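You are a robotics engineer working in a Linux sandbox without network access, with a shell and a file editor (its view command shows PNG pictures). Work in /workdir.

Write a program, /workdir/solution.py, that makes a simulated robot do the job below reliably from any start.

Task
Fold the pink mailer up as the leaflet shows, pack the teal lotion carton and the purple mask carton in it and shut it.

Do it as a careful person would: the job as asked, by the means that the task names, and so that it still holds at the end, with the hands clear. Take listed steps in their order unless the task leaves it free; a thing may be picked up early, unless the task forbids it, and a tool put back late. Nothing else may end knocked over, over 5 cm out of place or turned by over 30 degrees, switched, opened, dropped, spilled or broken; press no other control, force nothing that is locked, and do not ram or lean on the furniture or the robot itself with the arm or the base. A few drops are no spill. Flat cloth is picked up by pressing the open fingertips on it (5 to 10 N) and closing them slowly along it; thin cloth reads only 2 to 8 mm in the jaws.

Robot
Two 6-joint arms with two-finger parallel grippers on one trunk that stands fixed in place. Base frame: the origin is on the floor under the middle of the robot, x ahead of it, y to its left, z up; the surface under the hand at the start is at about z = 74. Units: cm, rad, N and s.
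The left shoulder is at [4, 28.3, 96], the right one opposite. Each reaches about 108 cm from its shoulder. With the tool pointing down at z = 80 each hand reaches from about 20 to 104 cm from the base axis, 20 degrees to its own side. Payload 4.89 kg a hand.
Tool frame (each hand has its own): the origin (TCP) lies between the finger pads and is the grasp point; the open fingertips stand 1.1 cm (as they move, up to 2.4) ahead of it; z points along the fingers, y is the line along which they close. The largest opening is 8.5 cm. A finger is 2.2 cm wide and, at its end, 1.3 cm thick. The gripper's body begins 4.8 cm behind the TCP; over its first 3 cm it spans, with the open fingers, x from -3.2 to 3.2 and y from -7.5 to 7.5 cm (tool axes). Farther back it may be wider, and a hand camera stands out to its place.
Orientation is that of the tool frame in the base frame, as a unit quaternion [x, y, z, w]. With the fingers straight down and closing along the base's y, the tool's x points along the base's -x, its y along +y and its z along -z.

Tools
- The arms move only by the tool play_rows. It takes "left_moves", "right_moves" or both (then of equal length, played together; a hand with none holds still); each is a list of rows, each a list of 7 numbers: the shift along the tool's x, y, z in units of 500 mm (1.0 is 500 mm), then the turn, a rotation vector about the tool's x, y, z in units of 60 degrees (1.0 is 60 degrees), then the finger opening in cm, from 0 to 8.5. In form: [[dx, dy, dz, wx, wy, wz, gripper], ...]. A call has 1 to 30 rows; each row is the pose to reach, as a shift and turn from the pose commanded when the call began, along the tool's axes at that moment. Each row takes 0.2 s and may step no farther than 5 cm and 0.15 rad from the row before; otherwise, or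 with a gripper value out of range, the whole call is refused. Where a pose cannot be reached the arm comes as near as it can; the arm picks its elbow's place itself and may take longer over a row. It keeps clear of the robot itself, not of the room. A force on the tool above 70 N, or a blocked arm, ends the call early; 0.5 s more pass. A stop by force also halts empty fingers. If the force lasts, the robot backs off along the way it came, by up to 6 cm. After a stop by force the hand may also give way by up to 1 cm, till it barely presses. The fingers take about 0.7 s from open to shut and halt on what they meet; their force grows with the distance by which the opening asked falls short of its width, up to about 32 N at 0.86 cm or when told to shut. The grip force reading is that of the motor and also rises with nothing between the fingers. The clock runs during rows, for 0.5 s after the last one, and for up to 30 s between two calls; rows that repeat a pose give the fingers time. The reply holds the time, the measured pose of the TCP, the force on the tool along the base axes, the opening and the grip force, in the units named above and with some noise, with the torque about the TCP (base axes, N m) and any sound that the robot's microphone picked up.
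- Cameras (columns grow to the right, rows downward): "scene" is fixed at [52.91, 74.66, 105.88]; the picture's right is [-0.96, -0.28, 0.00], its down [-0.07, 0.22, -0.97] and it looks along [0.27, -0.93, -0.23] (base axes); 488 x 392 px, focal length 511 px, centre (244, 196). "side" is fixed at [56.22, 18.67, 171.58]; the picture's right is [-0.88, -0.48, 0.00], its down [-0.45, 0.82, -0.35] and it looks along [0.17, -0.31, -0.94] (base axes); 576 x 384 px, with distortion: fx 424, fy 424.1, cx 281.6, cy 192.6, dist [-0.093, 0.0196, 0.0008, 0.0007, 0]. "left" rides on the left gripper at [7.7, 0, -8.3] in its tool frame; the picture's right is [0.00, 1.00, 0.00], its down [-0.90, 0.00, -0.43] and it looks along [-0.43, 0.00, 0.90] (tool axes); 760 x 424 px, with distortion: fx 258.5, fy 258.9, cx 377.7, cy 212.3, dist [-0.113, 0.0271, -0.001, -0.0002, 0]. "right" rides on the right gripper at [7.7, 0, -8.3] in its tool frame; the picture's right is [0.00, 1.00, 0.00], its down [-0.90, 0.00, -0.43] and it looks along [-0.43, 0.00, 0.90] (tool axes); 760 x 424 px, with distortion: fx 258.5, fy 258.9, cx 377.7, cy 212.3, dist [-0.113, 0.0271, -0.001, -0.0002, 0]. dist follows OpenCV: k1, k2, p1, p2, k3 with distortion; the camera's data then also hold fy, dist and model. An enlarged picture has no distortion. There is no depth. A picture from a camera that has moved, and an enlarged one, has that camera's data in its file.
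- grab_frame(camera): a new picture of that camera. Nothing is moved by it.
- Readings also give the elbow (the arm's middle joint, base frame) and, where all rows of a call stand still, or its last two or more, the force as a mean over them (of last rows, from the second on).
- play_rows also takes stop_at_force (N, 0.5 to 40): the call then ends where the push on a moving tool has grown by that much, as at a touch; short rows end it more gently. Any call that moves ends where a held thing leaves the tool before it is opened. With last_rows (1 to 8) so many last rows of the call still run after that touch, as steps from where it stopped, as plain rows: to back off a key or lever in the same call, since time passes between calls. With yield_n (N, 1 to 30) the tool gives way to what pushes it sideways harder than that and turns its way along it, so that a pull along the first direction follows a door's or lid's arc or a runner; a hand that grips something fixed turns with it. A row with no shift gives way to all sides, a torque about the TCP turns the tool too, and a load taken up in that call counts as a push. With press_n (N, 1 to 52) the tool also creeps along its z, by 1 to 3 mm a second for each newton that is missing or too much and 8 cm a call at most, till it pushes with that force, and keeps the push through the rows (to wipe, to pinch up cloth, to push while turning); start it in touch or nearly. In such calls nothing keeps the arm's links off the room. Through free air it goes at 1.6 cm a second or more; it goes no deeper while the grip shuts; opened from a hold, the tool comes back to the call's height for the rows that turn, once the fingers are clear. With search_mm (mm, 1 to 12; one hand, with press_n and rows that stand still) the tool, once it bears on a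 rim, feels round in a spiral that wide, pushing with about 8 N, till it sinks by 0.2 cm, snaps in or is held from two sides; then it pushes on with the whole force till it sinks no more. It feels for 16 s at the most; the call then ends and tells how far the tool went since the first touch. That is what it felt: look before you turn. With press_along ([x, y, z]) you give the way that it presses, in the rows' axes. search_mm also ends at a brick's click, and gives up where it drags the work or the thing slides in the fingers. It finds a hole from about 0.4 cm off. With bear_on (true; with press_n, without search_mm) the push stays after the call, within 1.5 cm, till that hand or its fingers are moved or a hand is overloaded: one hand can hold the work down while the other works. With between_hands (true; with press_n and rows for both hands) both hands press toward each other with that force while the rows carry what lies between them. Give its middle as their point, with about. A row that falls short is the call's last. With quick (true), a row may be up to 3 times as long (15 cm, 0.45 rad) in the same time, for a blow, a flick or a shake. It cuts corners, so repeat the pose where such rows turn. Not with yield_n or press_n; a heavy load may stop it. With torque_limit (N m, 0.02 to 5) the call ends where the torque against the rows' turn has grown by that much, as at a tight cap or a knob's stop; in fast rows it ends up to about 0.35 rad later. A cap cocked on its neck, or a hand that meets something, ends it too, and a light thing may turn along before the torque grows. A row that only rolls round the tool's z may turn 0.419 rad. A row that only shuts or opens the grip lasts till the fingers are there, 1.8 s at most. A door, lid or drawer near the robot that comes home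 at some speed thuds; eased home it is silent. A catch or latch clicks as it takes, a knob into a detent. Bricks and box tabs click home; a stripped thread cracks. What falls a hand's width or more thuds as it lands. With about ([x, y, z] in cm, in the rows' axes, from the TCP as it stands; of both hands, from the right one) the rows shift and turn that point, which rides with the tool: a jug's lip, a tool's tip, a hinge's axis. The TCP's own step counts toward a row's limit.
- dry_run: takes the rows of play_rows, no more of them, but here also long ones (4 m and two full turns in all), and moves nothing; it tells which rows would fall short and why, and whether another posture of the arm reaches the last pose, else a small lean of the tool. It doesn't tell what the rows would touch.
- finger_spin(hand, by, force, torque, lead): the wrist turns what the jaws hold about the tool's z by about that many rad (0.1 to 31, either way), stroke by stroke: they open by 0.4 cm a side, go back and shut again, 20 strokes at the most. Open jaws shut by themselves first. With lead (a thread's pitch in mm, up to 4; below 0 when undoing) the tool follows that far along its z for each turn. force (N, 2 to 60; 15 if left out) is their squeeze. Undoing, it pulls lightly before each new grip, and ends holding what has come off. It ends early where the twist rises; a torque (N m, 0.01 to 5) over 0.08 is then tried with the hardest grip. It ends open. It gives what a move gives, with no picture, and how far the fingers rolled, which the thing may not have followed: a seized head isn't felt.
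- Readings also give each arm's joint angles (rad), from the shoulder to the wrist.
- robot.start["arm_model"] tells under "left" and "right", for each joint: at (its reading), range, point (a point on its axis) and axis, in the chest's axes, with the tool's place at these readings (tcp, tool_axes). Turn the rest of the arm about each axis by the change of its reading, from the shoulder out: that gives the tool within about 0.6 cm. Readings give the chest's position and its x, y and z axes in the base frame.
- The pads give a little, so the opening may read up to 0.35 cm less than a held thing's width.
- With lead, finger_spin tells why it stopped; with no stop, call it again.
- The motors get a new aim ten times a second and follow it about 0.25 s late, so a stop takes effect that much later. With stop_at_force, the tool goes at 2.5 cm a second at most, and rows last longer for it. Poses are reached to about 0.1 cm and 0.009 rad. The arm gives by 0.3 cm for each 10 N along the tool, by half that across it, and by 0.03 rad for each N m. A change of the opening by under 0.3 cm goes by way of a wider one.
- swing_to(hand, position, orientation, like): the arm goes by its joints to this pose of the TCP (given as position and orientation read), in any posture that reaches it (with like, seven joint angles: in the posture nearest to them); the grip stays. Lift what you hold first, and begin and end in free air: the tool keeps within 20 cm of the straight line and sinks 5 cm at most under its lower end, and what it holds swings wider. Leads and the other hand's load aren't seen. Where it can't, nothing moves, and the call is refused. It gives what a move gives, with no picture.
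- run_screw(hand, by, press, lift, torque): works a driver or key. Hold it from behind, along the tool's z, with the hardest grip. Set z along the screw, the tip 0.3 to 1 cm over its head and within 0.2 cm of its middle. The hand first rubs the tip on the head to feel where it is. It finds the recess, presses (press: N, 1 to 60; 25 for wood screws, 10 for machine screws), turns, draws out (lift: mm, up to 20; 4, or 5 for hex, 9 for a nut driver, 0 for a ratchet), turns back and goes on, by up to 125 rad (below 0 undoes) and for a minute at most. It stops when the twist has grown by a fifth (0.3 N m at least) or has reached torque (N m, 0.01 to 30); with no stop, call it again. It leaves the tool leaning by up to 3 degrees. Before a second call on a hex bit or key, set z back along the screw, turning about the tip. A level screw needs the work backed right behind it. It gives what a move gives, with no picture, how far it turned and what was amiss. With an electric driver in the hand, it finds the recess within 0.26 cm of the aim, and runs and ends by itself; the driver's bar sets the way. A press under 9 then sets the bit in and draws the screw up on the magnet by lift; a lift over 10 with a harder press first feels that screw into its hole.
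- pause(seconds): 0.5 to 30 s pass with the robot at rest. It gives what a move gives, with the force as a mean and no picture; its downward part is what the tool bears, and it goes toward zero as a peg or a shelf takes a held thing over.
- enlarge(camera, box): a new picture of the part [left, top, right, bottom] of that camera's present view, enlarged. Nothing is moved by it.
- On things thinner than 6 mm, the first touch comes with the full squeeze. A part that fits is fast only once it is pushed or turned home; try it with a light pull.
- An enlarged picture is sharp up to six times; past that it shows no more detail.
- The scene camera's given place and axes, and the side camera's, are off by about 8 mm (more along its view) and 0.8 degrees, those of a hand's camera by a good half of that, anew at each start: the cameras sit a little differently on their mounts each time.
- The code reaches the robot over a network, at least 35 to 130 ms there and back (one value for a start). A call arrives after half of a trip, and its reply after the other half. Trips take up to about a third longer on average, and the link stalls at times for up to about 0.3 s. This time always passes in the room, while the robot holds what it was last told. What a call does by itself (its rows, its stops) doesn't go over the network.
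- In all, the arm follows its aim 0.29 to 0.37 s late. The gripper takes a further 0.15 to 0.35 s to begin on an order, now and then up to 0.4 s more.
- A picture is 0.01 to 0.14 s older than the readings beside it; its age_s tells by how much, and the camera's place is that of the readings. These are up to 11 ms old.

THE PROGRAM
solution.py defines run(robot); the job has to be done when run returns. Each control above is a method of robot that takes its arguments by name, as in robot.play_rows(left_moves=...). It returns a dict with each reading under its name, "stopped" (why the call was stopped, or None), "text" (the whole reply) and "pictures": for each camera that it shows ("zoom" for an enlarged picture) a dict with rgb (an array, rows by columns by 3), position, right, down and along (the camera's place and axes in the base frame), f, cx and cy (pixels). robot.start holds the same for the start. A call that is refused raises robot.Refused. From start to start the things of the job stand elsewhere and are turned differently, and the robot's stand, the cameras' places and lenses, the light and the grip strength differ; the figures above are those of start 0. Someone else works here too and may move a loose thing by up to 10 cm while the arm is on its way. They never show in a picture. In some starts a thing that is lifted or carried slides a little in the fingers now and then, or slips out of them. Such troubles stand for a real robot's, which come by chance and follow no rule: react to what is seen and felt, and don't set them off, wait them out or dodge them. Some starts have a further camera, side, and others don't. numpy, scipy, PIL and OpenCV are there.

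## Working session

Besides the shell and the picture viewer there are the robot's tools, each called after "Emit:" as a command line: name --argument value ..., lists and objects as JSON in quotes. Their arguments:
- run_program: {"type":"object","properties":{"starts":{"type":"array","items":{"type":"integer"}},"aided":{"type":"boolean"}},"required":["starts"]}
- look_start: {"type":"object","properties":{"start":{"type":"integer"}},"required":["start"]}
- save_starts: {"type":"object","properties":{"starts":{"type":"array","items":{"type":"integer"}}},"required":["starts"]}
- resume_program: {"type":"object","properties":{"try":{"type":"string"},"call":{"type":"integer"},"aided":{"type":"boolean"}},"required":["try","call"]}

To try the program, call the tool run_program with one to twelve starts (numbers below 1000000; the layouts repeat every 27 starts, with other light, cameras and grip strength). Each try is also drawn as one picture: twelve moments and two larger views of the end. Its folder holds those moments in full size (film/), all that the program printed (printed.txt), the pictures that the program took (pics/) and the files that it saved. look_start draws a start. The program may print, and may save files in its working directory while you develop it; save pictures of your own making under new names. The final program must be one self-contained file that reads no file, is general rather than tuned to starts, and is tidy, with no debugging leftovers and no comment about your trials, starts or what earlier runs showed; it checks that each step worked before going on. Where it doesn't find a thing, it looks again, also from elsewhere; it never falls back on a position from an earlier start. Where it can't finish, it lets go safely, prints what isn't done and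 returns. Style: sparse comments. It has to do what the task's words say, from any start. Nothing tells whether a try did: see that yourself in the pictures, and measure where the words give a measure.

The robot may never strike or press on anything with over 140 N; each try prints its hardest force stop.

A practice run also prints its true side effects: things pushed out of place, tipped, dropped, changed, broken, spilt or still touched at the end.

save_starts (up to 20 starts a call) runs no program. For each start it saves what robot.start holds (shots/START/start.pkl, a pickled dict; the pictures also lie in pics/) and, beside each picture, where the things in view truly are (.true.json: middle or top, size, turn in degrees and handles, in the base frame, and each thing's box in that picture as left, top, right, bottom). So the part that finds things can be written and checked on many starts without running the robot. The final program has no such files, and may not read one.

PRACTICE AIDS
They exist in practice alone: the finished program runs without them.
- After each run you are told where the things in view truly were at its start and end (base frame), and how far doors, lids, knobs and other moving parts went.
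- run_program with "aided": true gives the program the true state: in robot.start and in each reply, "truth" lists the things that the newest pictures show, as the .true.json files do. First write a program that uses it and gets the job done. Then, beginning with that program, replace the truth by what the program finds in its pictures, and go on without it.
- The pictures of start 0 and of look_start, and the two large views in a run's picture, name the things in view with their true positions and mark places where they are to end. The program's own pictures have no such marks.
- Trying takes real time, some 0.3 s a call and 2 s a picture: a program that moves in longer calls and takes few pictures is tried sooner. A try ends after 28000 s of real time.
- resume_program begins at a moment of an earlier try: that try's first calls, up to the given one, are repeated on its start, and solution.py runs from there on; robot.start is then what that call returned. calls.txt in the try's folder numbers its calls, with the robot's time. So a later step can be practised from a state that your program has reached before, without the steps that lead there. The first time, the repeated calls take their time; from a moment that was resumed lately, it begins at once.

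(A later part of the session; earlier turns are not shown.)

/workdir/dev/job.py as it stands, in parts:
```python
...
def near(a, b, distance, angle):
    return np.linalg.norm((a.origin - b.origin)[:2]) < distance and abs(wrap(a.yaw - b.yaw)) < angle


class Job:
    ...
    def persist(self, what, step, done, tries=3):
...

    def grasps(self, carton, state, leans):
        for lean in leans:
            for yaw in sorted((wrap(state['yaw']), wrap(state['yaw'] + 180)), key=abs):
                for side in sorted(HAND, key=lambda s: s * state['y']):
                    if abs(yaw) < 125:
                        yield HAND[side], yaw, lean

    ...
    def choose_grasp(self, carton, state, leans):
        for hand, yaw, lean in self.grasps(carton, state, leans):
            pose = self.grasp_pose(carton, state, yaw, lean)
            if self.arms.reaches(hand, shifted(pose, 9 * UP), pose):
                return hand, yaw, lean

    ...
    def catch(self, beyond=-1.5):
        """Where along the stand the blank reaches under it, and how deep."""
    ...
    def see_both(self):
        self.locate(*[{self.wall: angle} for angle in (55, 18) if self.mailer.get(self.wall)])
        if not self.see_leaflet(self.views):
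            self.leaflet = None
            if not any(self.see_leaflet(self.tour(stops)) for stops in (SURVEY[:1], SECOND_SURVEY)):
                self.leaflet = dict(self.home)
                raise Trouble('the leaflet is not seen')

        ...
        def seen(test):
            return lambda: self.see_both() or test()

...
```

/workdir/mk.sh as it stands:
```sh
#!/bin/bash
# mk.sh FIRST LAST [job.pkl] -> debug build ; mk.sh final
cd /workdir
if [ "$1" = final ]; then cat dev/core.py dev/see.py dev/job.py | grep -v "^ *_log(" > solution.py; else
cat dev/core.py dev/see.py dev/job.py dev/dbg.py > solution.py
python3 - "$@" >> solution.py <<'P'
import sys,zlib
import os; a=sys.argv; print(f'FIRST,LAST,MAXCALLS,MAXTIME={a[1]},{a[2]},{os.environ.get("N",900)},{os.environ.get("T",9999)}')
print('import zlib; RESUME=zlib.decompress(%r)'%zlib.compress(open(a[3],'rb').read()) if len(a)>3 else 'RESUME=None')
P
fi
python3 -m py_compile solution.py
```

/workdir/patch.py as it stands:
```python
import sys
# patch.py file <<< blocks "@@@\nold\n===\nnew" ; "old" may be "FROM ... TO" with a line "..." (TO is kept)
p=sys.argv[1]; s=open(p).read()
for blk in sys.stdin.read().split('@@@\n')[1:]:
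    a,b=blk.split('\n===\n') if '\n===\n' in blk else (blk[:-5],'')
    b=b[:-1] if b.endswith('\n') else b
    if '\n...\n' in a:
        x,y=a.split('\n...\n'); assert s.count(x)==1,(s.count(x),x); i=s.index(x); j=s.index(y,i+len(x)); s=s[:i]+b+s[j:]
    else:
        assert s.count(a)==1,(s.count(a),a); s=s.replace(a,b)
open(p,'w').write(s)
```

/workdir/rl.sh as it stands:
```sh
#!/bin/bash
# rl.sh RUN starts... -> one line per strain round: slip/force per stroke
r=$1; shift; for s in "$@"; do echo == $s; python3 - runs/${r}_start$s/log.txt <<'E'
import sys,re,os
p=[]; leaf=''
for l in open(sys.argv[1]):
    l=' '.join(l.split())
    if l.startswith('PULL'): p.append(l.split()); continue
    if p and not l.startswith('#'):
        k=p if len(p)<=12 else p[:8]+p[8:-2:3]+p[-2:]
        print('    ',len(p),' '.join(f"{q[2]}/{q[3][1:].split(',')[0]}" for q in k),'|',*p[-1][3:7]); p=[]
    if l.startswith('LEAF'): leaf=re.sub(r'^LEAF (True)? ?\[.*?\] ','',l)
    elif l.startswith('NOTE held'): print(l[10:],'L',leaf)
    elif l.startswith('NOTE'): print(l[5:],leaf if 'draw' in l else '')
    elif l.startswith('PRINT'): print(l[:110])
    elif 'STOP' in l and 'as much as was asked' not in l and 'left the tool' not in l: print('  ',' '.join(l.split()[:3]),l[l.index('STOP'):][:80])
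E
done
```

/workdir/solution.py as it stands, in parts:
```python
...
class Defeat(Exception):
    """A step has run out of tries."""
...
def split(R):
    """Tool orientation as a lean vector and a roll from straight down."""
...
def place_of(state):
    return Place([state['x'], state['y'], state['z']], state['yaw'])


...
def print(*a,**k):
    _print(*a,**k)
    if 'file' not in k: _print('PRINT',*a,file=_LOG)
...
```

```bash
cd /workdir && ./rl.sh 074 257 261 | grep -v "^hard\|^soft\|slide:" | cut -c1-190 | head -80
```

```text
== 257
draw right front ear 13.7 [0. 0.] [99.53 12.57] -98.8 [-0.1 5.1]
draw right front ear 1.7 [ 0.05 -0.14] [88.28 9.35] -99.4 [-0.1 5.4]
draw right front ear -2.7 [ 0.03 -0.16] [84.56 9.35] -102.3 [-0. 5.5]
left t 116 [66. 19.] [0.9 0.1] skew -1 [10.1 24.8] str 56 L [88.79 9.27] -102.6 [4.5 5.2]
board 0 23 0.0 
     8 -8:0.3/18 -9:0.6/31 -9:1.0/36 -17:0.6/43 -9:1.0/36 -17:0.5/44 -9:1.0/36 -17:0.6/42 | P42,40,1,10 g0.68 M1.7 A3,-0
left t 138 [65. 19.] [ 1.2 -0.5] skew 1 [ 6.1 24.4] str 56 L [88.18 9.12] -103.3 [0.6 5.6]
board 22 23 -0.5 
     19 4:0.5/14 8:0.9/25 9:1.2/29 9:1.3/35 9:1.5/39 9:1.6/46 9:1.8/52 9:2.0/55 9:2.0/56 9:2.2/52 9:2.4/47 9:2.6/45 9:2.6/44 | P44,45,-5,7 g0.83 M0.2 A3,26
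left t 256 [66. 19.] [ 0.9 -0.2] skew 0 [10.1 24.5] str 30 L [89.21 10.02] -98.5 [3.4 5.5]
board 0 23 1.2 
     18 -4:0.4/16 -8:0.5/32 -10:0.5/40 -10:0.7/45 -10:0.8/52 -14:0.7/57 -10:1.1/51 -14:0.9/58 -10:1.1/52 -14:1.0/58 -10:1.2/54 -18:1.1/57 -20:1.0/57 | P57,40,3,12 g0.41 M2.1 A3,48
left t 332 [64. 19.] [ 1.2 -0.5] skew 0 [ 6.1 24.4] str 30 L [87.69 8.51] -100.6 [-1.2 5.6]
board 22 23 -1.2 
     18 4:0.4/17 8:0.7/29 10:1.0/32 10:1.1/38 10:1.2/44 10:1.5/48 10:1.6/53 10:1.6/57 10:1.7/54 10:1.9/57 10:2.0/55 10:2.1/56 10:2.2/55 | P55,43,-8,8 g0.53 M0.2 A3,46
left t 450 [66. 19.] [ 0.9 -0.4] skew -1 [10.1 24.5] str 30 L [89.61 9.49] -96.0 [1.8 5.5]
regrip 
board 22 23 0.0 
   #270 t513 strain:1133 STOP stopped in row 3 (right hand): the force on the tool passed its limit at 72
     35 -4:0.2/19 -8:0.4/34 -9:0.5/40 -9:0.5/48 -9:0.8/51 -13:1.0/53 -17:1.3/50 -21:1.6/50 -25:2.0/49 -29:2.2/54 -17:2.1/55 -13:2.3/54 -25:2.9/50 -29:2.8/51 -17:2.7/58 -13:3.3/51 -25:3.6/50 
left t 519 [66. 19.] [1.5 0.1] skew 0 [ 6.1 24.5] str 30 L [89.65 9.46] -94.4 [-3. 5.4]
board 22 23 0.0 
     17 4:0.2/19 8:0.7/29 10:0.8/35 10:0.9/41 10:1.0/48 10:1.0/54 10:1.1/54 10:1.0/57 10:1.3/51 10:1.4/54 10:1.6/52 10:1.3/59 10:1.5/54 | P54,44,-9,7 g0.59 M0.0 A5,44
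left t 632 [66. 19.] [1.5 0. ] skew 0 [10.1 24.4] str 30 L [90.40 10.90] -89.1 [0.2 5.6]
PRINT Stopped: the blank is stuck fast in the leaflet's stand. Not done: fold the back wall up, fold the front
== 261
draw left front ear 14.3 [0. 0.] [98.67 -3.85] -84.8 [13.1 1.8]
draw left front ear -0.7 [0.01 0.03] [83.68 1.77] -87.3 [13.8 2.2]
right t 81 [ 56. -16.] [ 0.7 -0.1] skew 20 [-10.7 27.6] str 56 L [84.53 1.34] -86.6 [14.5 2.9]
board 0 23 1.2 
     15 0:0.3/18 0:0.5/32 0:0.6/41 8:0.5/45 16:0.6/46 17:0.7/47 9:0.7/47 1:0.7/52 -7:0.3/59 17:1.7/47 1:1.4/62 3:1.3/58 | P58,54,-5,15 g0.51 M2.3 A5,-1
right t 117 [ 53. -16.] [0.6 0.1] skew 17 [-10.7 27.5] str 56 L [81.05 3.40] -85.1 [14.7 2.9]
board 0 23 -1.3 
   #106 t155 strain:1133 STOP stopped in row 3 (left hand): the force on the tool passed its limit at 70 
     17 0:0.2/20 0:0.3/36 0:0.3/42 0:0.4/49 0:0.5/56 0:0.6/59 4:1.0/58 8:0.8/64 12:1.0/59 15:1.4/60 3:1.1/65 -1:1.2/60 -5:0.8/69 | P69,56,3,19 g0.32 M-0.2 A2,25
right t 161 [ 54. -16.] [0.6 0.2] skew 16 [-10.7 27.5] str 56 L [84.06 1.34] -91.0 [14.8 2.9]
board 22 23 -1.2 
   #153 t216 strain:1133 STOP stopped in row 3 (left hand): the force on the tool passed its limit at 71 
     31 0:0.2/20 0:0.4/33 0:0.5/41 0:0.7/46 0:0.7/53 0:0.8/58 4:1.1/60 8:1.4/57 12:1.6/59 21:1.8/64 9:1.5/65 -3:2.1/61 2:2.3/62 14:3.1/59 17:3.5/58 5:4.7/57 1:4.2/68 | P68,53,-6,15 g0.32 M0.
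right t 222 [ 56. -16.] [0.6 0.4] skew 19 [-11.4 27.9] str 56 L [84.95 1.46] -87.9 [14.6 2.4]
board 22 23 0.0 
   #181 t254 strain:1133 STOP stopped in row 3 (left hand): the force on the tool passed its limit at 70 
     14 0:0.1/21 0:0.3/35 0:0.4/42 0:0.6/47 0:0.6/54 0:0.6/61 4:1.2/55 8:1.2/61 12:1.6/57 14:1.6/64 10:1.6/63 6:1.3/67 | P67,50,4,21 g0.29 M-0.2 A-0,26
right t 260 [ 56. -16.] [0.7 0.1] skew 16 [-11. 27.9] str 56 L [85.70 1.77] -90.2 [15.1 2.4]
board 22 23 0.0 
   #210 t293 strain:1133 STOP stopped in row 3 (left hand): the force on the tool passed its limit at 71 
     15 0:0.3/17 0:0.4/34 0:0.5/40 0:0.7/45 0:0.7/53 0:0.9/58 4:1.4/55 8:1.3/61 12:1.5/59 20:1.8/64 12:1.7/62 8:1.4/66 | P66,55,2,23 g0.31 M-0.2 A0,24
right t 299 [ 56. -16.] [0.7 0.4] skew 15 [-11. 27.9] str 56 L [85.96 1.97] -92.3 [15.2 2.5]
board 22 23 0.0 
     29 0:0.2/19 0:0.4/34 0:0.5/40 0:0.7/45 0:0.6/54 0:0.7/60 4:0.9/60 8:1.6/51 12:1.5/61 22:2.0/61 10:1.8/63 -2:2.2/55 3:2.5/59 15:3.0/60 18:4.5/42 14:4.8/45 10:4.6/55 | P55,48,-1,16 g0.31 
right t 356 [ 56. -16.] [0.8 0.3] skew 22 [-12.2 28.7] str 56 L [85.36 2.28] -85.0 [14.4 1.3]
regrip 
board 22 23 0.0 
     30 0:0.3/18 0:0.4/33 0:0.5/40 0:0.7/45 0:0.7/52 0:0.9/57 -4:0.9/65 -8:1.1/60 -12:1.1/61 0:1.7/56 12:2.2/51 5:2.0/52 -7:2.0/53 -8:2.2/50 4:2.7/49 12:4.0/41 13:3.6/55 | P55,50,10,17 g0.34
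right t 421 [ 56. -14.] [-1.1 0.2] skew 14 [-12.4 29. ] str 56 L [87.28 2.65] -92.1 [14.2 1. ]
board 22 23 0.0 
     12 0:0.6/13 0:0.9/26 0:1.1/30 0:1.3/35 0:1.4/41 0:1.6/46 0:1.9/50 0:2.0/55 0:2.1/60 4:3.7/43 8:3.9/47 12:3.9/55 | P55,49,6,20 g0.26 M-0.7 A-4,23
right t 456 [ 56. -14.] [-0.9 0.7] skew 0 [-8. 30.5] str 56 L [92.37 3.24] -106.8 [20.1 -0.5]
board 22 23 1.4 
   #354 t476 strain:1133 STOP stopped in row 2 (left hand): the force on the tool passed its limit at 85 
     9 -4:0.5/14 -8:0.8/27 -10:1.2/29 -10:1.7/29 -10:2.1/30 -10:2.4/34 -10:2.6/38 -10:2.3/51 -10:5.6/7 | P7,2,5,4 g0.36 M-0.2 A-5,5
right t 482 [ 55. -14.] [-0.8 0.2] skew -18 [-7.4 28.7] str 56 L [95.87 0.55] -125.3 [21. 1.4]
board 22 23 0.2 
   #378 t500 strain:1133 STOP stopped in row 3 (left hand): the force on the tool passed its limit at 71 
     10 4:0.1/20 8:0.7/29 8:1.0/32 8:1.3/35 8:1.6/39 8:1.9/41 8:2.4/41 8:2.7/45 8:2.9/50 8:2.5/64 | P64,35,11,23 g0.39 M0.3 A-9,24
right t 506 [ 55. -14.] [-0.9 0. ] skew -18 [-7.8 28.8] str 56 L [95.39 1.99] -122.8 [20.7 1.2]
board 22 0 -1.0 
   #403 t526 strain:1133 STOP stopped in row 3 (left hand): the force on the tool passed its limit at 71 
     9 4:0.3/18 8:0.9/26 8:1.1/30 8:1.4/33 8:1.7/37 8:2.0/40 8:2.2/44 8:2.3/51 8:1.9/66 | P66,38,14,20 g0.33 M0.5 A-2,23
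right t 531 [ 56. -14.] [-0.8 -0. ] skew -18 [-8. 28.4] str 56 L [96.22 2.32] -122.9 [20.8 1.6]
board 22 23 0.0 
   #424 t549 strain:1133 STOP stopped in row 3 (left hand): the force on the tool passed its limit at 78 
     9 4:0.2/20 8:0.7/29 8:0.9/34 8:1.1/38 8:1.3/43 8:1.6/46 8:2.0/48 8:2.3/51 8:1.7/69 | P69,40,17,23 g0.32 M0.2 A-8,15
right t 555 [ 56. -14.] [-0.9 0.1] skew -17 [-8.5 28.3] str 56 L [95.91 2.38] -122.9 [20.4 1.9]
board 22 23 0.0 
   #448 t581 strain:1133 STOP stopped in row 3 (left hand): the force on the tool passed its limit at 81 
     11 4:0.3/18 7:0.8/27 7:1.1/31 7:1.2/36 7:1.3/43 7:1.6/47 7:1.7/52 7:1.9/57 7:2.3/55 7:2.5/58 7:2.4/66 | P66,42,21,27 g0.35 M0.3 A-9,22
right t 587 [ 56. -14.] [-0.9 0. ] skew -16 [-8.7 28.3] str 56 L [95.27 3.15] -120.7 [20.3 1.8]
board 22 23 0.0 
```

```bash
cd /workdir && ./rl.sh 074 256 | grep -v "^hard\|^soft\|slide:\|^board" | cut -c1-150 | head -50
```

```text
== 256
draw front 16.3 [0. 0.] [97.35 9.92] -89.8 [16.9 5.2]
draw front -0.5 [ 0.01 -0.01] [81.78 7.13] -98.9 [16.8 5.3]
left t 59 [56. -0.] [ 4.4 -0. ] skew 35 [-5.9 24.7] str 56 L [83.56 6.28] -99.8 [16.9 5.7]
regrip 
     10 -7:0.0/22 -7:0.3/31 -7:0.6/39 -7:0.7/41 -15:-0.1/56 -7:0.5/40 -4:0.9/44 -12:0.6/56 -4:1.0/48 -12:0.8/59 | P59,63,0,20 g0.60 M2.6 A7,-2
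left t 96 [57. 2.] [ 1.5 -0.1] skew 32 [-5.9 24.8] str 56 L [83.90 6.52] -102.5 [16.9 5.8]
     50 -4:0.2/20 -4:0.4/33 -4:0.5/40 -4:0.6/47 -4:0.6/54 -4:0.7/60 -8:1.0/61 -12:1.1/60 -8:1.6/51 -5:1.4/61 -9:1.7/57 -5:1.7/63 -9:1.9/57 -5:1.9/62 -
left t 210 [57. 2.] [ 3.3 -0. ] skew 24 [-5.9 25.8] str 56 L [88.05 7.56] -108.9 [17.2 5.3]
   #139 t230 strain:1146 STOP stopped (left hand): the force on the tool passed its limit at 70 N (the re
     6 0:0.2/19 0:0.4/34 0:0.5/40 0:0.6/46 0:0.6/54 0:0.7/60 | P60,46,-6,15 g0.27 M0.0 A2,23
left t 236 [57. 2.] [ 3.4 -0. ] skew 22 [-4.8 27.6] str 56 L [89.98 7.14] -111.1 [19.2 4.1]
     29 0:0.4/16 0:0.6/30 0:0.7/37 0:0.8/44 0:0.9/50 0:0.9/57 0:1.1/58 -4:1.3/64 -8:1.4/60 -8:2.3/52 -4:2.6/55 -8:2.9/54 -12:2.6/64 -8:3.2/59 -12:3.3/
left t 338 [56. 2.] [ 3.7 -0.2] skew 10 [-5. 28.9] str 56 L [93.95 3.27] -124.7 [19. 2.8]
   #217 t392 strain:1133 STOP stopped in row 3 (right hand): the force on the tool passed its limit at 73
     13 0:0.2/19 0:0.5/32 0:0.5/39 0:0.6/47 0:0.8/52 0:0.9/58 4:1.2/59 0:1.2/64 -0:1.1/62 4:1.7/56 -0:1.6/65 | P65,52,-4,19 g0.31 M0.0 A0,24
left t 399 [56. 2.] [ 3.7 -0.2] skew 7 [-5.2 28.9] str 56 L [94.27 3.56] -126.9 [19. 2.8]
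   #247 t465 strain:1133 STOP stopped in row 3 (right hand): the force on the tool passed its limit at 70
     16 3:0.4/16 3:0.5/32 3:0.6/39 3:0.6/46 3:0.8/51 3:0.9/57 7:1.2/59 3:1.3/63 7:1.5/58 3:1.7/65 7:2.1/58 3:2.0/66 | P66,54,-2,18 g0.32 M-0.0 A1,24
left t 472 [56. 2.] [ 3.8 -0.2] skew 7 [-5.2 29.2] str 56 L [95.00 3.93] -127.1 [19.5 2.4]
     18 3:0.4/16 3:0.7/29 3:0.7/37 3:0.8/43 3:0.9/49 3:1.0/56 3:1.1/60 7:1.4/59 3:1.4/64 7:1.9/58 3:1.9/65 3:2.1/66 7:2.3/58 | P58,54,4,15 g0.33 M-2.3
left t 554 [56. 2.] [ 3.9 -0.1] skew 7 [-5.2 29.4] str 56 L [95.44 4.89] -126.1 [20. 2.2]
   #307 t611 strain:1133 STOP stopped in row 4 (right hand): the force on the tool passed its limit at 71
     14 3:0.3/18 3:0.6/30 3:0.7/37 3:0.8/44 3:0.8/51 3:0.9/57 7:1.2/59 3:1.3/63 7:1.5/59 3:1.6/67 7:2.0/56 3:1.7/68 | P68,51,-3,16 g0.31 M-0.1 A-0,25
left t 618 [56. 2.] [ 4. -0.2] skew 6 [-5.2 29.2] str 56 L [95.62 4.83] -127.2 [20.3 2.5]
   #326 t649 strain:1133 STOP stopped in row 3 (right hand): the force on the tool passed its limit at 70
     9 4:0.3/17 4:0.6/31 4:0.7/36 4:0.7/44 4:0.9/50 4:1.0/57 4:1.1/59 8:1.5/58 4:1.3/66 | P66,47,-3,16 g0.28 M0.2 A2,24
left t 656 [56. 2.] [ 3.9 -0.2] skew 6 [-5.2 28.8] str 56 L [95.56 4.89] -127.9 [20.4 2.9]
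   #350 t704 strain:1133 STOP stopped in row 4 (right hand): the force on the tool passed its limit at 72
     12 4:0.3/17 4:0.5/31 4:0.7/37 4:0.7/45 4:0.8/51 4:0.9/58 8:1.3/58 4:1.1/67 8:1.6/55 4:1.3/67 8:1.8/55 4:1.5/67 | P67,48,-4,17 g0.32 M0.2 A2,25
left t 711 [56. 2.] [ 3.9 -0.2] skew 6 [-5.2 28.6] str 56 L [95.63 5.30] -127.9 [20.9 3.1]
   #372 t751 strain:1133 STOP stopped in row 4 (right hand): the force on the tool passed its limit at 72
     11 4:0.4/16 4:0.6/30 4:0.8/36 4:0.9/42 4:1.0/49 4:1.0/55 4:1.2/60 8:1.5/57 4:1.4/65 8:1.7/57 4:1.5/67 | P67,46,-6,17 g0.31 M-0.0 A-1,25
left t 758 [56. 2.] [ 3.9 -0.2] skew 6 [-5.5 28.4] str 56 L [95.74 5.65] -127.9 [21. 3.2]
   #394 t798 strain:1133 STOP stopped in row 4 (right hand): the force on the tool passed its limit at 71
     11 4:0.3/17 4:0.6/30 4:0.8/36 4:0.9/42 4:1.0/49 4:1.0/56 4:1.0/62 8:1.5/56 4:1.2/66 8:1.6/56 4:1.4/67 | P67,41,-4,17 g0.31 M0.2 A-0,26
left t 805 [56. 2.] [ 3.9 -0.2] skew 7 [-6. 28.2] str 56 L [95.71 6.06] -127.3 [20.7 3.2]
   #416 t845 strain:1133 STOP stopped in row 4 (right hand): the force on the tool passed its limit at 70
     11 3:0.4/16 3:0.7/29 3:0.8/36 3:0.9/42 3:1.0/47 3:1.0/57 3:0.9/62 7:1.3/57 3:1.2/65 7:1.6/55 3:1.5/66 | P66,41,-2,17 g0.33 M0.1 A-1,26
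left t 852 [56. 2.] [ 3.9 -0.2] skew 7 [-6.3 28. ] str 56 L [95.72 6.34] -127.5 [20.8 3.1]
regrip 
     18 3:0.4/16 3:0.6/31 3:0.7/36 3:0.8/43 3:1.0/47 3:1.1/54 3:1.2/60 7:1.6/59 3:1.8/60 7:2.1/59 3:2.1/64 3:2.1/66 7:2.3/58 | P58,48,-2,15 g0.35 M-2.
left t 944 [56. 4.] [ 1.7 -0.1] skew 4 [-7. 28.3] str 56 L [95.67 5.73] -130.5 [20.8 2.2]
     11 4:0.2/19 6:0.6/30 6:0.8/35 6:0.8/42 6:0.8/51 6:0.8/59 10:1.1/58 6:1.1/63 10:3.6/22 14:6.0/2 18:7.1/1 | P1,11,-0,2 g0.28 M-0.0 A-0,26
left t 986 [56. 4.] [ 1.8 -0.1] skew 14 None str 56 L [98.01 2.42] -120.8 None
PRINT move the teal lotion carton aside: the teal lotion carton is not in the fingers
PRINT The mailer is folded, packed and shut.
```

```bash
cd /workdir && sed -n 1,40p geo.py | head -40; grep -a "PULL" runs/074_start260/log.txt | tail -66 | head -34 | tr -s ' ' | cut -c1-80; grep -n "^HANDLES\|^LEAFLET\|width" dev/see.py dev/job.py | head -12
```

```text
import sys,re,numpy as np,cv2
exec(open('dev/core.py').read()+open('dev/see.py').read())
tiles=[]
for d in sys.argv[1:]:
    d,_,k=d.partition(':'); k=int(k or 0)
    st=[];m=None
    for l in open(f'runs/{d}/log.txt'):
        g=re.match(r'\s+SEE True n\d.*?s \[(\S+) (\S+)\] (\S+)',l) or re.match(r'\s+SURVEY \[.*?\] \[(\S+) (\S+)\] (\S+)',l)
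        if g:m=dict(x=float(g[1]),y=float(g[2]),z=74.12,yaw=float(g[3]))
        g=re.match(r'\s+LEAF True \[.*?\] \[(\S+) (\S+)\] (\S+)',l)
        if g:
            lf=dict(x=float(g[1]),y=float(g[2]),z=74,yaw=float(g[3]))
            if m: st.append((m,lf))
    m,lf=st[min(k,len(st)-1)]
    im=np.full((330,420,3),255,np.uint8); P=place_of(lf); s=6
    px=lambda p:(int(210+s*p[0]),int(80-s*p[1]))
    cv2.rectangle(im,px((-21,0)),px((21,12)),(200,200,200),-1)
    C=MAILER.corners(m)
    for f,first in zip(MAILER.faces({}),MAILER.first):
        cv2.polylines(im,[np.array([px(P.local(c)) for c in C[first:first+len(f)]])],True,(180,0,200),1)
    cv2.putText(im,f'{d}:{k}',(3,322),0,.5,(0,0,0),1)
    tiles.append(im)
while len(tiles)%3: tiles.append(tiles[0]*0)
cv2.imwrite('m.png',np.vstack([np.hstack(tiles[i:i+3]) for i in range(0,len(tiles),3)]))
 PULL -8 -8:2.2 P55,44,-4,17 g0.41 M0.0 A-1,37 
 PULL -4 -4:2.3 P50,44,-3,16 g0.41 M-0.2 A-0,37 
 PULL -4 -4:2.4 P50,44,-2,16 g0.41 M-0.1 A-1,37 
 PULL -8 -8:2.6 P49,44,0,16 g0.41 M0.7 A-0,38 
 PULL -12 -12:3.0 P46,44,5,15 g0.41 M0.7 A-1,38 
 PULL -16 -16:2.8 P54,42,7,16 g0.41 M0.5 A-2,36 
 PULL -20 -20:3.5 P41,42,10,14 g0.41 M0.5 A-1,38 
 PULL -24 -24:3.7 P46,43,5,14 g0.41 M0.2 A-1,38 
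 PULL -24 -24:3.8 P49,43,3,14 g0.44 M0.2 A-1,35 out of reach
 PULL -4 -4:0.1 P21,7,2,5 g0.30 M0.7 A0,30 
 PULL -5 -5:0.2 P37,19,0,9 g0.30 M0.8 A-1,32 
 PULL -5 -5:0.2 P45,26,-0,10 g0.30 M0.7 A-2,34 
 PULL -5 -5:0.3 P50,30,-1,11 g0.30 M0.6 A-1,35 
 PULL -9 -9:0.8 P47,34,3,13 g0.32 M1.5 A0,36 
 PULL -13 -13:0.9 P49,34,9,13 g0.32 M1.6 A-3,38 
 PULL -17 -17:1.3 P45,34,11,13 g0.32 M1.4 A-1,37 
 PULL -21 -21:1.7 P45,33,11,13 g0.32 M1.1 A-4,37 
 PULL -25 -25:1.9 P49,34,8,15 g0.32 M0.7 A-3,36 
 PULL -25 -25:1.8 P54,34,6,15 g0.32 M0.6 A-3,38 
 PULL -21 -21:1.7 P54,36,7,14 g0.32 M0.1 A-3,36 
 PULL -17 -17:1.5 P56,37,2,15 g0.32 M-0.0 A-3,37 
 PULL -13 -13:1.4 P54,37,-1,15 g0.32 M-0.0 A-2,37 
 PULL -9 -9:1.2 P55,39,-5,17 g0.32 M0.0 A-2,37 
 PULL -5 -5:1.4 P49,39,-5,15 g0.32 M0.2 A-2,37 
 PULL -5 -5:1.3 P54,40,-7,17 g0.32 M0.2 A-1,36 
 PULL -9 -9:2.0 P42,39,1,15 g0.32 M0.9 A-2,37 
 PULL -13 -13:2.0 P49,40,4,16 g0.32 M1.0 A-2,36 
 PULL -17 -17:2.2 P48,40,8,16 g0.32 M1.0 A-2,37 
 PULL -21 -21:2.5 P47,40,9,15 g0.32 M0.8 A-2,38 
 PULL -25 -25:2.1 P58,42,1,18 g0.38 M0.3 A-1,36 
 PULL -25 -25:3.0 P39,40,9,14 g0.38 M0.6 A-1,36 
 PULL -21 -21:1.9 P65,44,-3,19 g0.38 M-0.3 A-2,35 
 PULL -17 -17:2.8 P41,42,7,14 g0.38 M0.3 A-1,38 
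 PULL -13 -13:2.2 P57,44,-4,18 g0.38 M0.1 A-1,36 
dev/see.py:88:        self.name, self.lean, self.size, self.width = name, lean, vec(*size), size[1]
dev/see.py:99:    width, depth, slope = 42, 18, 61
dev/job.py:8:HANDLES = {'front': 5.5, 'left front ear': 1.2, 'right front ear': 1.2}
dev/job.py:39:    return max(place_of(leaflet).at(side * LEAFLET.width / 2, LEAFLET.depth, 0)[0] for side in HAND)
dev/job.py:230:        return tip(frame.at(0, -max(lean - 15, 0) / 8, .35 + 1.1 * sin(lean)), frame.tool(-90, lean), carton.width)
dev/job.py:239:        """Take the carton across its width; gives the hand and the tool's lean."""
dev/job.py:240:        arms, wide = self.arms, min(carton.width + 3, OPEN)
dev/job.py:256:        if abs(arms.grip(hand, carton.width - 1) - carton.width) > .55:
dev/job.py:281:            room = np.minimum(room, np.maximum(np.abs(x) - LEAFLET.width / 2, -y) - 10)
dev/job.py:292:        arms.grip(hand, carton.width + 2)
dev/job.py:324:            return (*tip(frame.at(x, y, z), frame.tool(-90, lean, roll), carton.width)[:2], grip)
dev/job.py:339:        arms.grip(hand, carton.width + 1)
```

```bash
cd /workdir && python3 patch.py dev/job.py <<'E'
@@@
        if stuck:
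            raise Defeat("the blank is stuck fast in the leaflet's stand")
===
        if stuck:
            raise Defeat("the blank is stuck fast in the leaflet's stand")
        self.restore_leaflet()
@@@
    def flatten(self):
===
    def restore_leaflet(self):
        def back():
            self.see_both()
            return near(place_of(self.leaflet), place_of(self.home), 3.2, 12) or self.leaflet['x'] > self.home['x'] - 1

        if not back():
            self.persist('put the leaflet back', self.push_leaflet, back)

    def flatten(self):
@@@
        def back():
            return near(place_of(self.leaflet), place_of(self.home), 3.2, 12) or self.leaflet['x'] > self.home['x'] - 1

        if not self.catch(-.5):
===
        if not self.catch(-.5):
@@@
            if not seen(back)():
                self.persist('put the leaflet back', self.push_leaflet, seen(back))
===
            self.restore_leaflet()
@@@
        self.jolts = self.jolts + 1 if stopped else 0
===
        self.jolts = self.jolts + 1 if stopped else 0
        if pressed and .1 < gap < .55 and self.strength < 38:
            self.strength += 4
E
sed -n '/def free_blank/,/# Moving the mailer/p' dev/job.py; grep -n "def see_both" -A8 dev/job.py | head -3; grep -n "def locate" -A22 dev/job.py; ./mk.sh 0 11 && timeout 100 python3 t25.py 2>&1 | tail -3; ./mk.sh final; grep -n "_log\|dbg" solution.py; python3 -m pyflakes solution.py 2>&1 | head; wc -l solution.py; grep -n "#" solution.py | head -40
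```

```text
    def free_blank(self):
        def seen(test):
            return lambda: self.see_both() or test()

        if not self.catch(-.5):
            return
        try:
            self.persist('free the blank from the leaflet', self.pull_free, seen(lambda: not self.catch(-.5)), 7)
        finally:
            self.restore_leaflet()
        if self.mailer.get(self.wall, 0) > 30:
            self.persist('flatten the blank', self.flatten, seen(lambda: self.mailer[self.wall] < 30), 4)

    # Moving the mailer
413:    def see_both(self):
414-        self.locate(*[{self.wall: angle} for angle in (55, 18) if self.mailer.get(self.wall)])
415-        if not self.see_leaflet(self.views):
158:    def locate(self, *options):
159-        """Stand by and find the mailer; from elsewhere if that fails."""
160-        self.stand_by()
161-        self.views = self.look()
162-        if not self.see_mailer(self.views, options or ({},)):
163-            self.views = self.tour(SECOND_SURVEY)
164-            self.stand_by()
165-            if not any(self.see_mailer(self.views, options or ({},), radius) for radius in (24, 44)):
166-                raise Trouble('the mailer is not found in the shape expected')
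167-        return place_of(self.mailer)
168-
169-    def confirm(self, *hands):
170-        """The mailer's place once it is held; it must not have been moved since the last look."""
171-        before = place_of(self.mailer)
172-        if not self.see_mailer(self.look(*hands)):
173-            return before
174-        if not near(before, place_of(self.mailer), 1.6, 6):
175-            raise Trouble('the mailer has moved')
176-        return place_of(self.mailer)
177-
178-    def glance(self, side, *options):
179-        """Look with one hand while the other holds on."""
180-        self.stand_by(side)
  NOTE board 0 23 -6.0
6 SystemExit() 127.80000000000003
ears ok
python3.13: No module named pyflakes
1727 solution.py
640:    # Looking
748:    # Common moves
783:    # Cartons
926:    # Freeing the blank from the leaflet's stand
1260:    # Moving the mailer
1376:    # Holding
1415:    # Folding
```

```bash
cd /workdir && cat > lint.py <<'E'
import ast,re,collections
src=open('solution.py').read(); t=ast.parse(src)
words=collections.Counter(re.findall(r'\w+',src))
for n in ast.walk(t):
    if isinstance(n,(ast.FunctionDef,ast.ClassDef)) and words[n.name]<2 and n.name not in('run','__init__'): print('unused def',n.name,n.lineno)
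    if isinstance(n,ast.FunctionDef):
        st={x.id for x in ast.walk(n) if isinstance(x,ast.Name) and isinstance(x.ctx,ast.Store)}
        ld={x.id for x in ast.walk(n) if isinstance(x,ast.Name) and isinstance(x.ctx,ast.Load)}
        for v in st-ld-{'_'}: print('unused var',n.name,v,n.lineno)
        for a in n.args.args:
            if a.arg not in ld and a.arg!='self': print('unused arg',n.name,a.arg,n.lineno)
    if isinstance(n,(ast.Import,ast.ImportFrom)):
        for a in n.names:
            if words[(a.asname or a.name)]<2: print('unused import',a.name)
for n in t.body:
    if isinstance(n,ast.Assign):
        for x in ast.walk(n.targets[0]):
            if isinstance(x,ast.Name) and words[x.id]<2: print('unused const',x.id)
at_s={x.attr for x in ast.walk(t) if isinstance(x,ast.Attribute) and isinstance(x.ctx,ast.Store)}
at_l={x.attr for x in ast.walk(t) if isinstance(x,ast.Attribute) and isinstance(x.ctx,ast.Load)}
print('attrs never read',at_s-at_l)
print('imports at',[n.lineno for n in t.body if isinstance(n,(ast.Import,ast.ImportFrom))])
print('long',[(i+1,len(l)) for i,l in enumerate(src.split('\n')) if len(l)>150])
print('blank runs',[src[:m.start()].count('\n') for m in re.finditer(r'\n\n\n\n|\n\n\n    ',src)])
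print('tight defs',[src[:m.start()].count('\n')+2 for m in re.finditer(r'[^\n]\n\n?(def|class) ',src)])
print(re.findall(r'.*(?:open\(|trial|start \d|layout|run \d|TODO).*',src))
E
python3 lint.py; sed -n 1,22p solution.py
```

```text
unused arg faces state 328
unused arg faces state 341
unused arg grasps carton 785
attrs never read set()
imports at [1, 3, 4, 5]
long [(1019, 158), (1093, 152), (1308, 152), (1348, 153)]
blank runs []
tight defs []
[]
import re

import cv2
import numpy as np
from scipy.spatial.transform import Rotation as Rot

HANDS = ('left', 'right')
HAND = {-1: 'left', 1: 'right'}
UP = np.array([0., 0., 1.])
DOWN = np.diag([-1., 1., -1.])
SHUT, OPEN = 0., 8.5
CARD = .24


class Trouble(Exception):
    """A step went wrong and may be tried again."""


class Defeat(Exception):
    """A step has run out of tries."""
```

```bash
cd /workdir && grep -n "grasps(" dev/job.py && sed -i 's/def grasps(self, carton, state, leans)/def grasps(self, state, leans)/; s/self.grasps(carton, /self.grasps(/g' dev/job.py && grep -n "grasps(" dev/job.py && python3 - <<'E'
p='/workdir/dev/core.py'; s=open(p).read()
if s.startswith('import re'):
    open(p,'w').write('"""Folds the pink mailer, packs the teal and the purple carton in it and shuts it."""\n'+s)
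E
./mk.sh 0 11 && timeout 100 python3 t25.py 2>&1 | tail -2; ./mk.sh final && python3 lint.py && head -3 solution.py && cp solution.py dev/final_075.py; md5sum solution.py
```

```text
221:    def grasps(self, carton, state, leans):
233:        for hand, yaw, lean in self.grasps(carton, state, leans):
221:    def grasps(self, state, leans):
233:        for hand, yaw, lean in self.grasps(state, leans):
6 SystemExit() 127.80000000000003
ears ok
unused arg faces state 329
unused arg faces state 342
attrs never read set()
imports at [2, 4, 5, 6]
long [(1020, 158), (1094, 152), (1309, 152), (1349, 153)]
blank runs []
tight defs []
[]
"""Folds the pink mailer, packs the teal and the purple carton in it and shuts it."""
import re

348638b11afeee6d6c83b232b2f22aea  solution.py
```

Emit:
run_program --starts '[267,268,269,270,271,272,273,274,275,276,277,278]' --aided false

```text
start 267: the program ran to its end; ended at 790 s after 361 calls; force stops 0; side effects: none; picture: runs/075_start267/film.png
truly, at the start (base frame, cm): pink mailer middle [69.0, 11.8, 74.1], turned -19.0 degrees; teal lotion carton middle [70.6, 44.9, 74.9], turned 33.0 degrees; pink mailer inside top [69.2, 12.2, 74.3], turned -19.0 degrees; purple mask carton middle [70.9, -16.0, 74.9], turned 102.0 degrees; pink mailer left lid wing middle [64.9, 30.4, 74.1], turned to 0.0 degrees (shut 90.0, open 0.0); pink mailer left back ear middle [61.5, 22.9, 74.1], turned to 0.0 degrees (shut 90.0, open 0.0); pink mailer left front ear middle [56.3, 7.7, 74.1], turned to -0.0 degrees (shut 90.0, open 0.0); pink mailer front wall middle [66.4, 4.1, 74.1], turned to 0.0 degrees (shut 90.0, open 0.0); pink mailer lid middle [74.3, 27.2, 74.1], turned to -0.0 degrees (shut 90.0, open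 0.0); pink mailer tuck flap middle [76.7, 34.5, 74.1], turned to -0.0 degrees (shut 90.0, open 0.0); pink mailer back wall middle [71.7, 19.6, 74.1], turned to -0.0 degrees (shut 90.0, open 0.0); pink mailer left outer wall middle [57.8, 15.7, 74.1], turned to -0.0 degrees (shut 90.0, open 0.0); pink mailer left wall top middle [54.6, 16.7, 74.1], turned to -0.0 degrees (shut 90.0, open 0.0); pink mailer left inner wall middle [51.5, 17.8, 74.1], turned to -0.0 degrees (shut 90.0, open 0.0); pink mailer right front ear middle [76.6, 0.7, 74.1], turned to -0.0 degrees (shut 90.0, open 0.0); clamp bar middle [73.0, 54.8, 75.4], turned 0.0 degrees
truly, at the end (base frame, cm): pink mailer middle [62.4, 2.2, 74.1], turned -91.0 degrees; teal lotion carton middle [62.8, 2.3, 75.2], turned -2.0 degrees; pink mailer inside top [62.8, 2.2, 74.3], turned -91.0 degrees; purple mask carton middle [62.0, 1.8, 77.0], turned -92.0 degrees; pink mailer left wall top middle [62.6, 10.7, 80.2], turned to 93.6 degrees (shut 90.0, open 0.0); pink mailer right wall top middle [62.2, -6.3, 80.2], turned to 93.8 degrees (shut 90.0, open 0.0); pink mailer left front ear middle [59.7, 10.8, 77.1], turned to 89.4 degrees (shut 90.0, open 0.0); pink mailer right front ear middle [59.2, -6.2, 77.1], turned to 89.7 degrees (shut 90.0, open 0.0); pink mailer left outer wall middle [62.6, 11.0, 77.2], turned to 89.6 degrees (shut 90.0, open 0.0); pink mailer right outer wall middle [62.1, -6.7, 77.2], turned to 89.6 degrees (shut 90.0, open 0.0); pink mailer left inner wall middle [62.6, 10.3, 77.2], turned to 85.7 degrees (shut 90.0, open 0.0); pink mailer right inner wall middle [62.2, -5.9, 77.2], turned to 85.5 degrees (shut 90.0, open 0.0); pink mailer left lid wing middle [62.7, 9.6, 77.8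], turned to 98.6 degrees (shut 90.0, open 0.0); pink mailer right lid wing middle [62.4, -5.3, 77.8], turned to 96.4 degrees (shut 90.0, open 0.0); pink mailer right back ear middle [65.0, -6.4, 77.0], turned to 89.5 degrees (shut 90.0, open 0.0); pink mailer left back ear middle [65.4, 10.6, 77.0], turned to 89.5 degrees (shut 90.0, open 0.0)
truly, parts that move: pink mailer left lid wing turns from 90 (shut) to 0 (open) degrees: 0 at the start, 0 to 169.8 on the way, 98.6 at the end; pink mailer left back ear turns from 90 (shut) to 0 (open) degrees: 0 at the start, -27.8 to 150.7 on the way, 89.5 at the end; pink mailer left front ear turns from 90 (shut) to 0 (open) degrees: -0 at the start, -26.8 to 157.1 on the way, 89.4 at the end; pink mailer front wall turns from 90 (shut) to 0 (open) degrees: 0 at the start, -0.3 to 147.8 on the way, 89.7 at the end; pink mailer lid turns from 90 (shut) to 0 (open) degrees: -0 at the start, -5 to 91.9 on the way, 91.9 at the end; pink mailer tuck flap turns from 90 (shut) to 0 (open) degrees: -0 at the start, -0.6 to 109.9 on the way, 87.6 at the end; pink mailer back wall turns from 90 (shut) to 0 (open) degrees: -0 at the start, -0 to 148.3 on the way, 90.7 at the end; pink mailer left outer wall turns from 90 (shut) to 0 (open) degrees: -0 at the start, -0.1 to 90.4 on the way, 89.6 at the end
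The mailer is folded, packed and shut.

start 268: the program ran to its end; ended at 980 s after 455 calls; force stops 0; side effects: none; picture: runs/075_start268/film.png
truly, at the start (base frame, cm): pink mailer middle [73.6, -20.6, 74.1], turned -59.0 degrees; teal lotion carton middle [75.9, 18.5, 74.9], turned -149.0 degrees; pink mailer inside top [74.0, -20.4, 74.3], turned -59.0 degrees; purple mask carton middle [77.8, -44.6, 74.9], turned -80.0 degrees; pink mailer left inner wall middle [64.2, -4.6, 74.1], turned to -0.0 degrees (shut 90.0, open 0.0); pink mailer left wall top middle [65.8, -7.4, 74.1], turned to -0.0 degrees (shut 90.0, open 0.0); pink mailer left outer wall middle [67.6, -10.3, 74.1], turned to -0.0 degrees (shut 90.0, open 0.0); pink mailer left back ear middle [75.1, -7.2, 74.1], turned to 0.0 degrees (shut 90.0, open 0.0); pink mailer left lid wing middle [82.5, -3.7, 74.1], turned to 0.0 degrees (shut 90.0, open 0.0); pink mailer right front ear middle [72.2, -33.9, 74.1], turned to -0.0 degrees (shut 90.0, open 0.0); pink mailer left front ear middle [61.2, -15.4, 74.1], turned to -0.0 degrees (shut 90.0, open 0.0); pink mailer front wall middle [66.6, -24.7, 74.1], turned to 0.0 degrees (shut 90.0, open 0.0); teal colour bowl middle [65.3, -58.0, 76.6], turned 20.0 degrees; pink mailer right outer wall middle [79.7, -30.8, 74.1], turned to -0.0 degrees (shut 90.0, open 0.0); pink mailer right wall top middle [81.5, -33.7, 74.1], turned to -0.0 degrees (shut 90.0, open 0.0); pink mailer right inner wall middle [83.1, -36.5, 74.1], turned to -0.0 degrees (shut 90.0, open 0.0)
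truly, at the end (base frame, cm): pink mailer middle [63.9, -1.7, 74.1], turned -86.0 degrees; teal lotion carton middle [64.0, -1.6, 75.2], turned -176.0 degrees; pink mailer inside top [64.3, -1.7, 74.3], turned -86.0 degrees; purple mask carton middle [63.6, -1.7, 77.0], turned 94.0 degrees; pink mailer left wall top middle [63.2, 6.8, 80.2], turned to 93.5 degrees (shut 90.0, open 0.0); pink mailer right wall top middle [64.5, -10.2, 80.2], turned to 93.6 degrees (shut 90.0, open 0.0); pink mailer right front ear middle [61.6, -10.4, 77.1], turned to 89.4 degrees (shut 90.0, open 0.0); pink mailer left front ear middle [60.3, 6.6, 77.1], turned to 89.4 degrees (shut 90.0, open 0.0); pink mailer left outer wall middle [63.2, 7.1, 77.2], turned to 89.6 degrees (shut 90.0, open 0.0); pink mailer right outer wall middle [64.6, -10.5, 77.2], turned to 89.6 degrees (shut 90.0, open 0.0); pink mailer left inner wall middle [63.3, 6.4, 77.2], turned to 85.9 degrees (shut 90.0, open 0.0); pink mailer left lid wing middle [63.5, 5.6, 77.8], turned to 98.9 degrees (shut 90.0, open 0.0); pink mailer right inner wall middle [64.5, -9.8, 77.2], turned to 85.7 degrees (shut 90.0, open 0.0); pink mailer right lid wing middle [64.6, -9.1, 77.8], turned to 96.2 degrees (shut 90.0, open 0.0); pink mailer left back ear middle [66.1, 7.0, 77.0], turned to 89.5 degrees (shut 90.0, open 0.0); pink mailer right back ear middle [67.4, -10.0, 77.0], turned to 89.5 degrees (shut 90.0, open 0.0)
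truly, parts that move: pink mailer left inner wall turns from 90 (shut) to 0 (open) degrees: -0 at the start, -0.3 to 102.1 on the way, 85.9 at the end; pink mailer left wall top turns from 90 (shut) to 0 (open) degrees: -0 at the start, -0.2 to 95.8 on the way, 93.5 at the end; pink mailer left outer wall turns from 90 (shut) to 0 (open) degrees: -0 at the start, -0.2 to 90.4 on the way, 89.6 at the end; pink mailer left back ear turns from 90 (shut) to 0 (open) degrees: 0 at the start, -23.5 to 155.2 on the way, 89.5 at the end; pink mailer left lid wing turns from 90 (shut) to 0 (open) degrees: 0 at the start, 0 to 170.5 on the way, 98.9 at the end; pink mailer right front ear turns from 90 (shut) to 0 (open) degrees: -0 at the start, -23 to 160.6 on the way, 89.4 at the end; pink mailer left front ear turns from 90 (shut) to 0 (open) degrees: -0 at the start, -23 to 155.1 on the way, 89.4 at the end; pink mailer front wall turns from 90 (shut) to 0 (open) degrees: 0 at the start, 0 to 146.4 on the way, 89.2 at the end
fold the right ears in: an ear is jammed
pack the teal lotion carton: a move was stopped: stopped in row 1 (left hand): the held thing left the tool; the commanded pose is now the measured one
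The mailer is folded, packed and shut.

start 269: the program ran to its end; ended at 810 s after 376 calls; force stops 0; side effects: none; picture: runs/075_start269/film.png
truly, at the start (base frame, cm): pink mailer middle [77.6, -6.0, 74.1], turned -123.0 degrees; teal lotion carton middle [70.6, 14.6, 74.9], turned -53.0 degrees; pink mailer inside top [78.0, -6.2, 74.3], turned -123.0 degrees; purple mask carton middle [77.0, -34.5, 74.9], turned -178.0 degrees; pink mailer right inner wall middle [67.4, -21.5, 74.1], turned to -0.0 degrees (shut 90.0, open 0.0); pink mailer right wall top middle [69.2, -18.8, 74.1], turned to -0.0 degrees (shut 90.0, open 0.0); pink mailer right outer wall middle [71.1, -15.9, 74.1], turned to -0.0 degrees (shut 90.0, open 0.0); pink mailer right back ear middle [78.5, -19.4, 74.1], turned to 0.0 degrees (shut 90.0, open 0.0); pink mailer right front ear middle [65.0, -10.5, 74.1], turned to -0.0 degrees (shut 90.0, open 0.0); pink mailer left front ear middle [76.8, 7.4, 74.1], turned to -0.0 degrees (shut 90.0, open 0.0); pink mailer front wall middle [70.8, -1.5, 74.1], turned to 0.0 degrees (shut 90.0, open 0.0); pink mailer right lid wing middle [85.8, -23.2, 74.1], turned to 0.0 degrees (shut 90.0, open 0.0); clamp bar middle [78.0, 39.8, 75.4], turned 0.0 degrees; pink mailer back wall middle [84.5, -10.5, 74.1], turned to -0.0 degrees (shut 90.0, open 0.0); teal colour bowl middle [70.3, -58.0, 76.6], turned 20.0 degrees; clamp bar middle [78.0, 44.0, 75.4], turned 0.0 degrees
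truly, at the end (base frame, cm): pink mailer middle [67.4, -2.5, 74.1], turned -88.0 degrees; teal lotion carton middle [67.9, -2.2, 75.2], turned 2.0 degrees; pink mailer inside top [67.8, -2.5, 74.3], turned -88.0 degrees; purple mask carton middle [67.1, -2.8, 77.0], turned -89.0 degrees; pink mailer right wall top middle [67.7, -11.0, 80.2], turned to 94.0 degrees (shut 90.0, open 0.0); pink mailer left wall top middle [67.1, 6.0, 80.2], turned to 94.0 degrees (shut 90.0, open 0.0); pink mailer right front ear middle [64.7, -11.1, 77.2], turned to 89.4 degrees (shut 90.0, open 0.0); pink mailer left front ear middle [64.1, 5.9, 77.2], turned to 89.5 degrees (shut 90.0, open 0.0); pink mailer right outer wall middle [67.7, -11.3, 77.2], turned to 89.6 degrees (shut 90.0, open 0.0); pink mailer left outer wall middle [67.1, 6.4, 77.2], turned to 89.6 degrees (shut 90.0, open 0.0); pink mailer right inner wall middle [67.7, -10.6, 77.2], turned to 85.4 degrees (shut 90.0, open 0.0); pink mailer right lid wing middle [67.8, -9.8, 77.8], turned to 99.2 degrees (shut 90.0, open 0.0); pink mailer left inner wall middle [67.1, 5.7, 77.2], turned to 85.3 degrees (shut 90.0, open 0.0); pink mailer left lid wing middle [67.3, 4.9, 77.8], turned to 98.3 degrees (shut 90.0, open 0.0); pink mailer right back ear middle [70.6, -10.9, 77.0], turned to 89.5 degrees (shut 90.0, open 0.0); pink mailer left back ear middle [70.0, 6.1, 77.0], turned to 89.5 degrees (shut 90.0, open 0.0)
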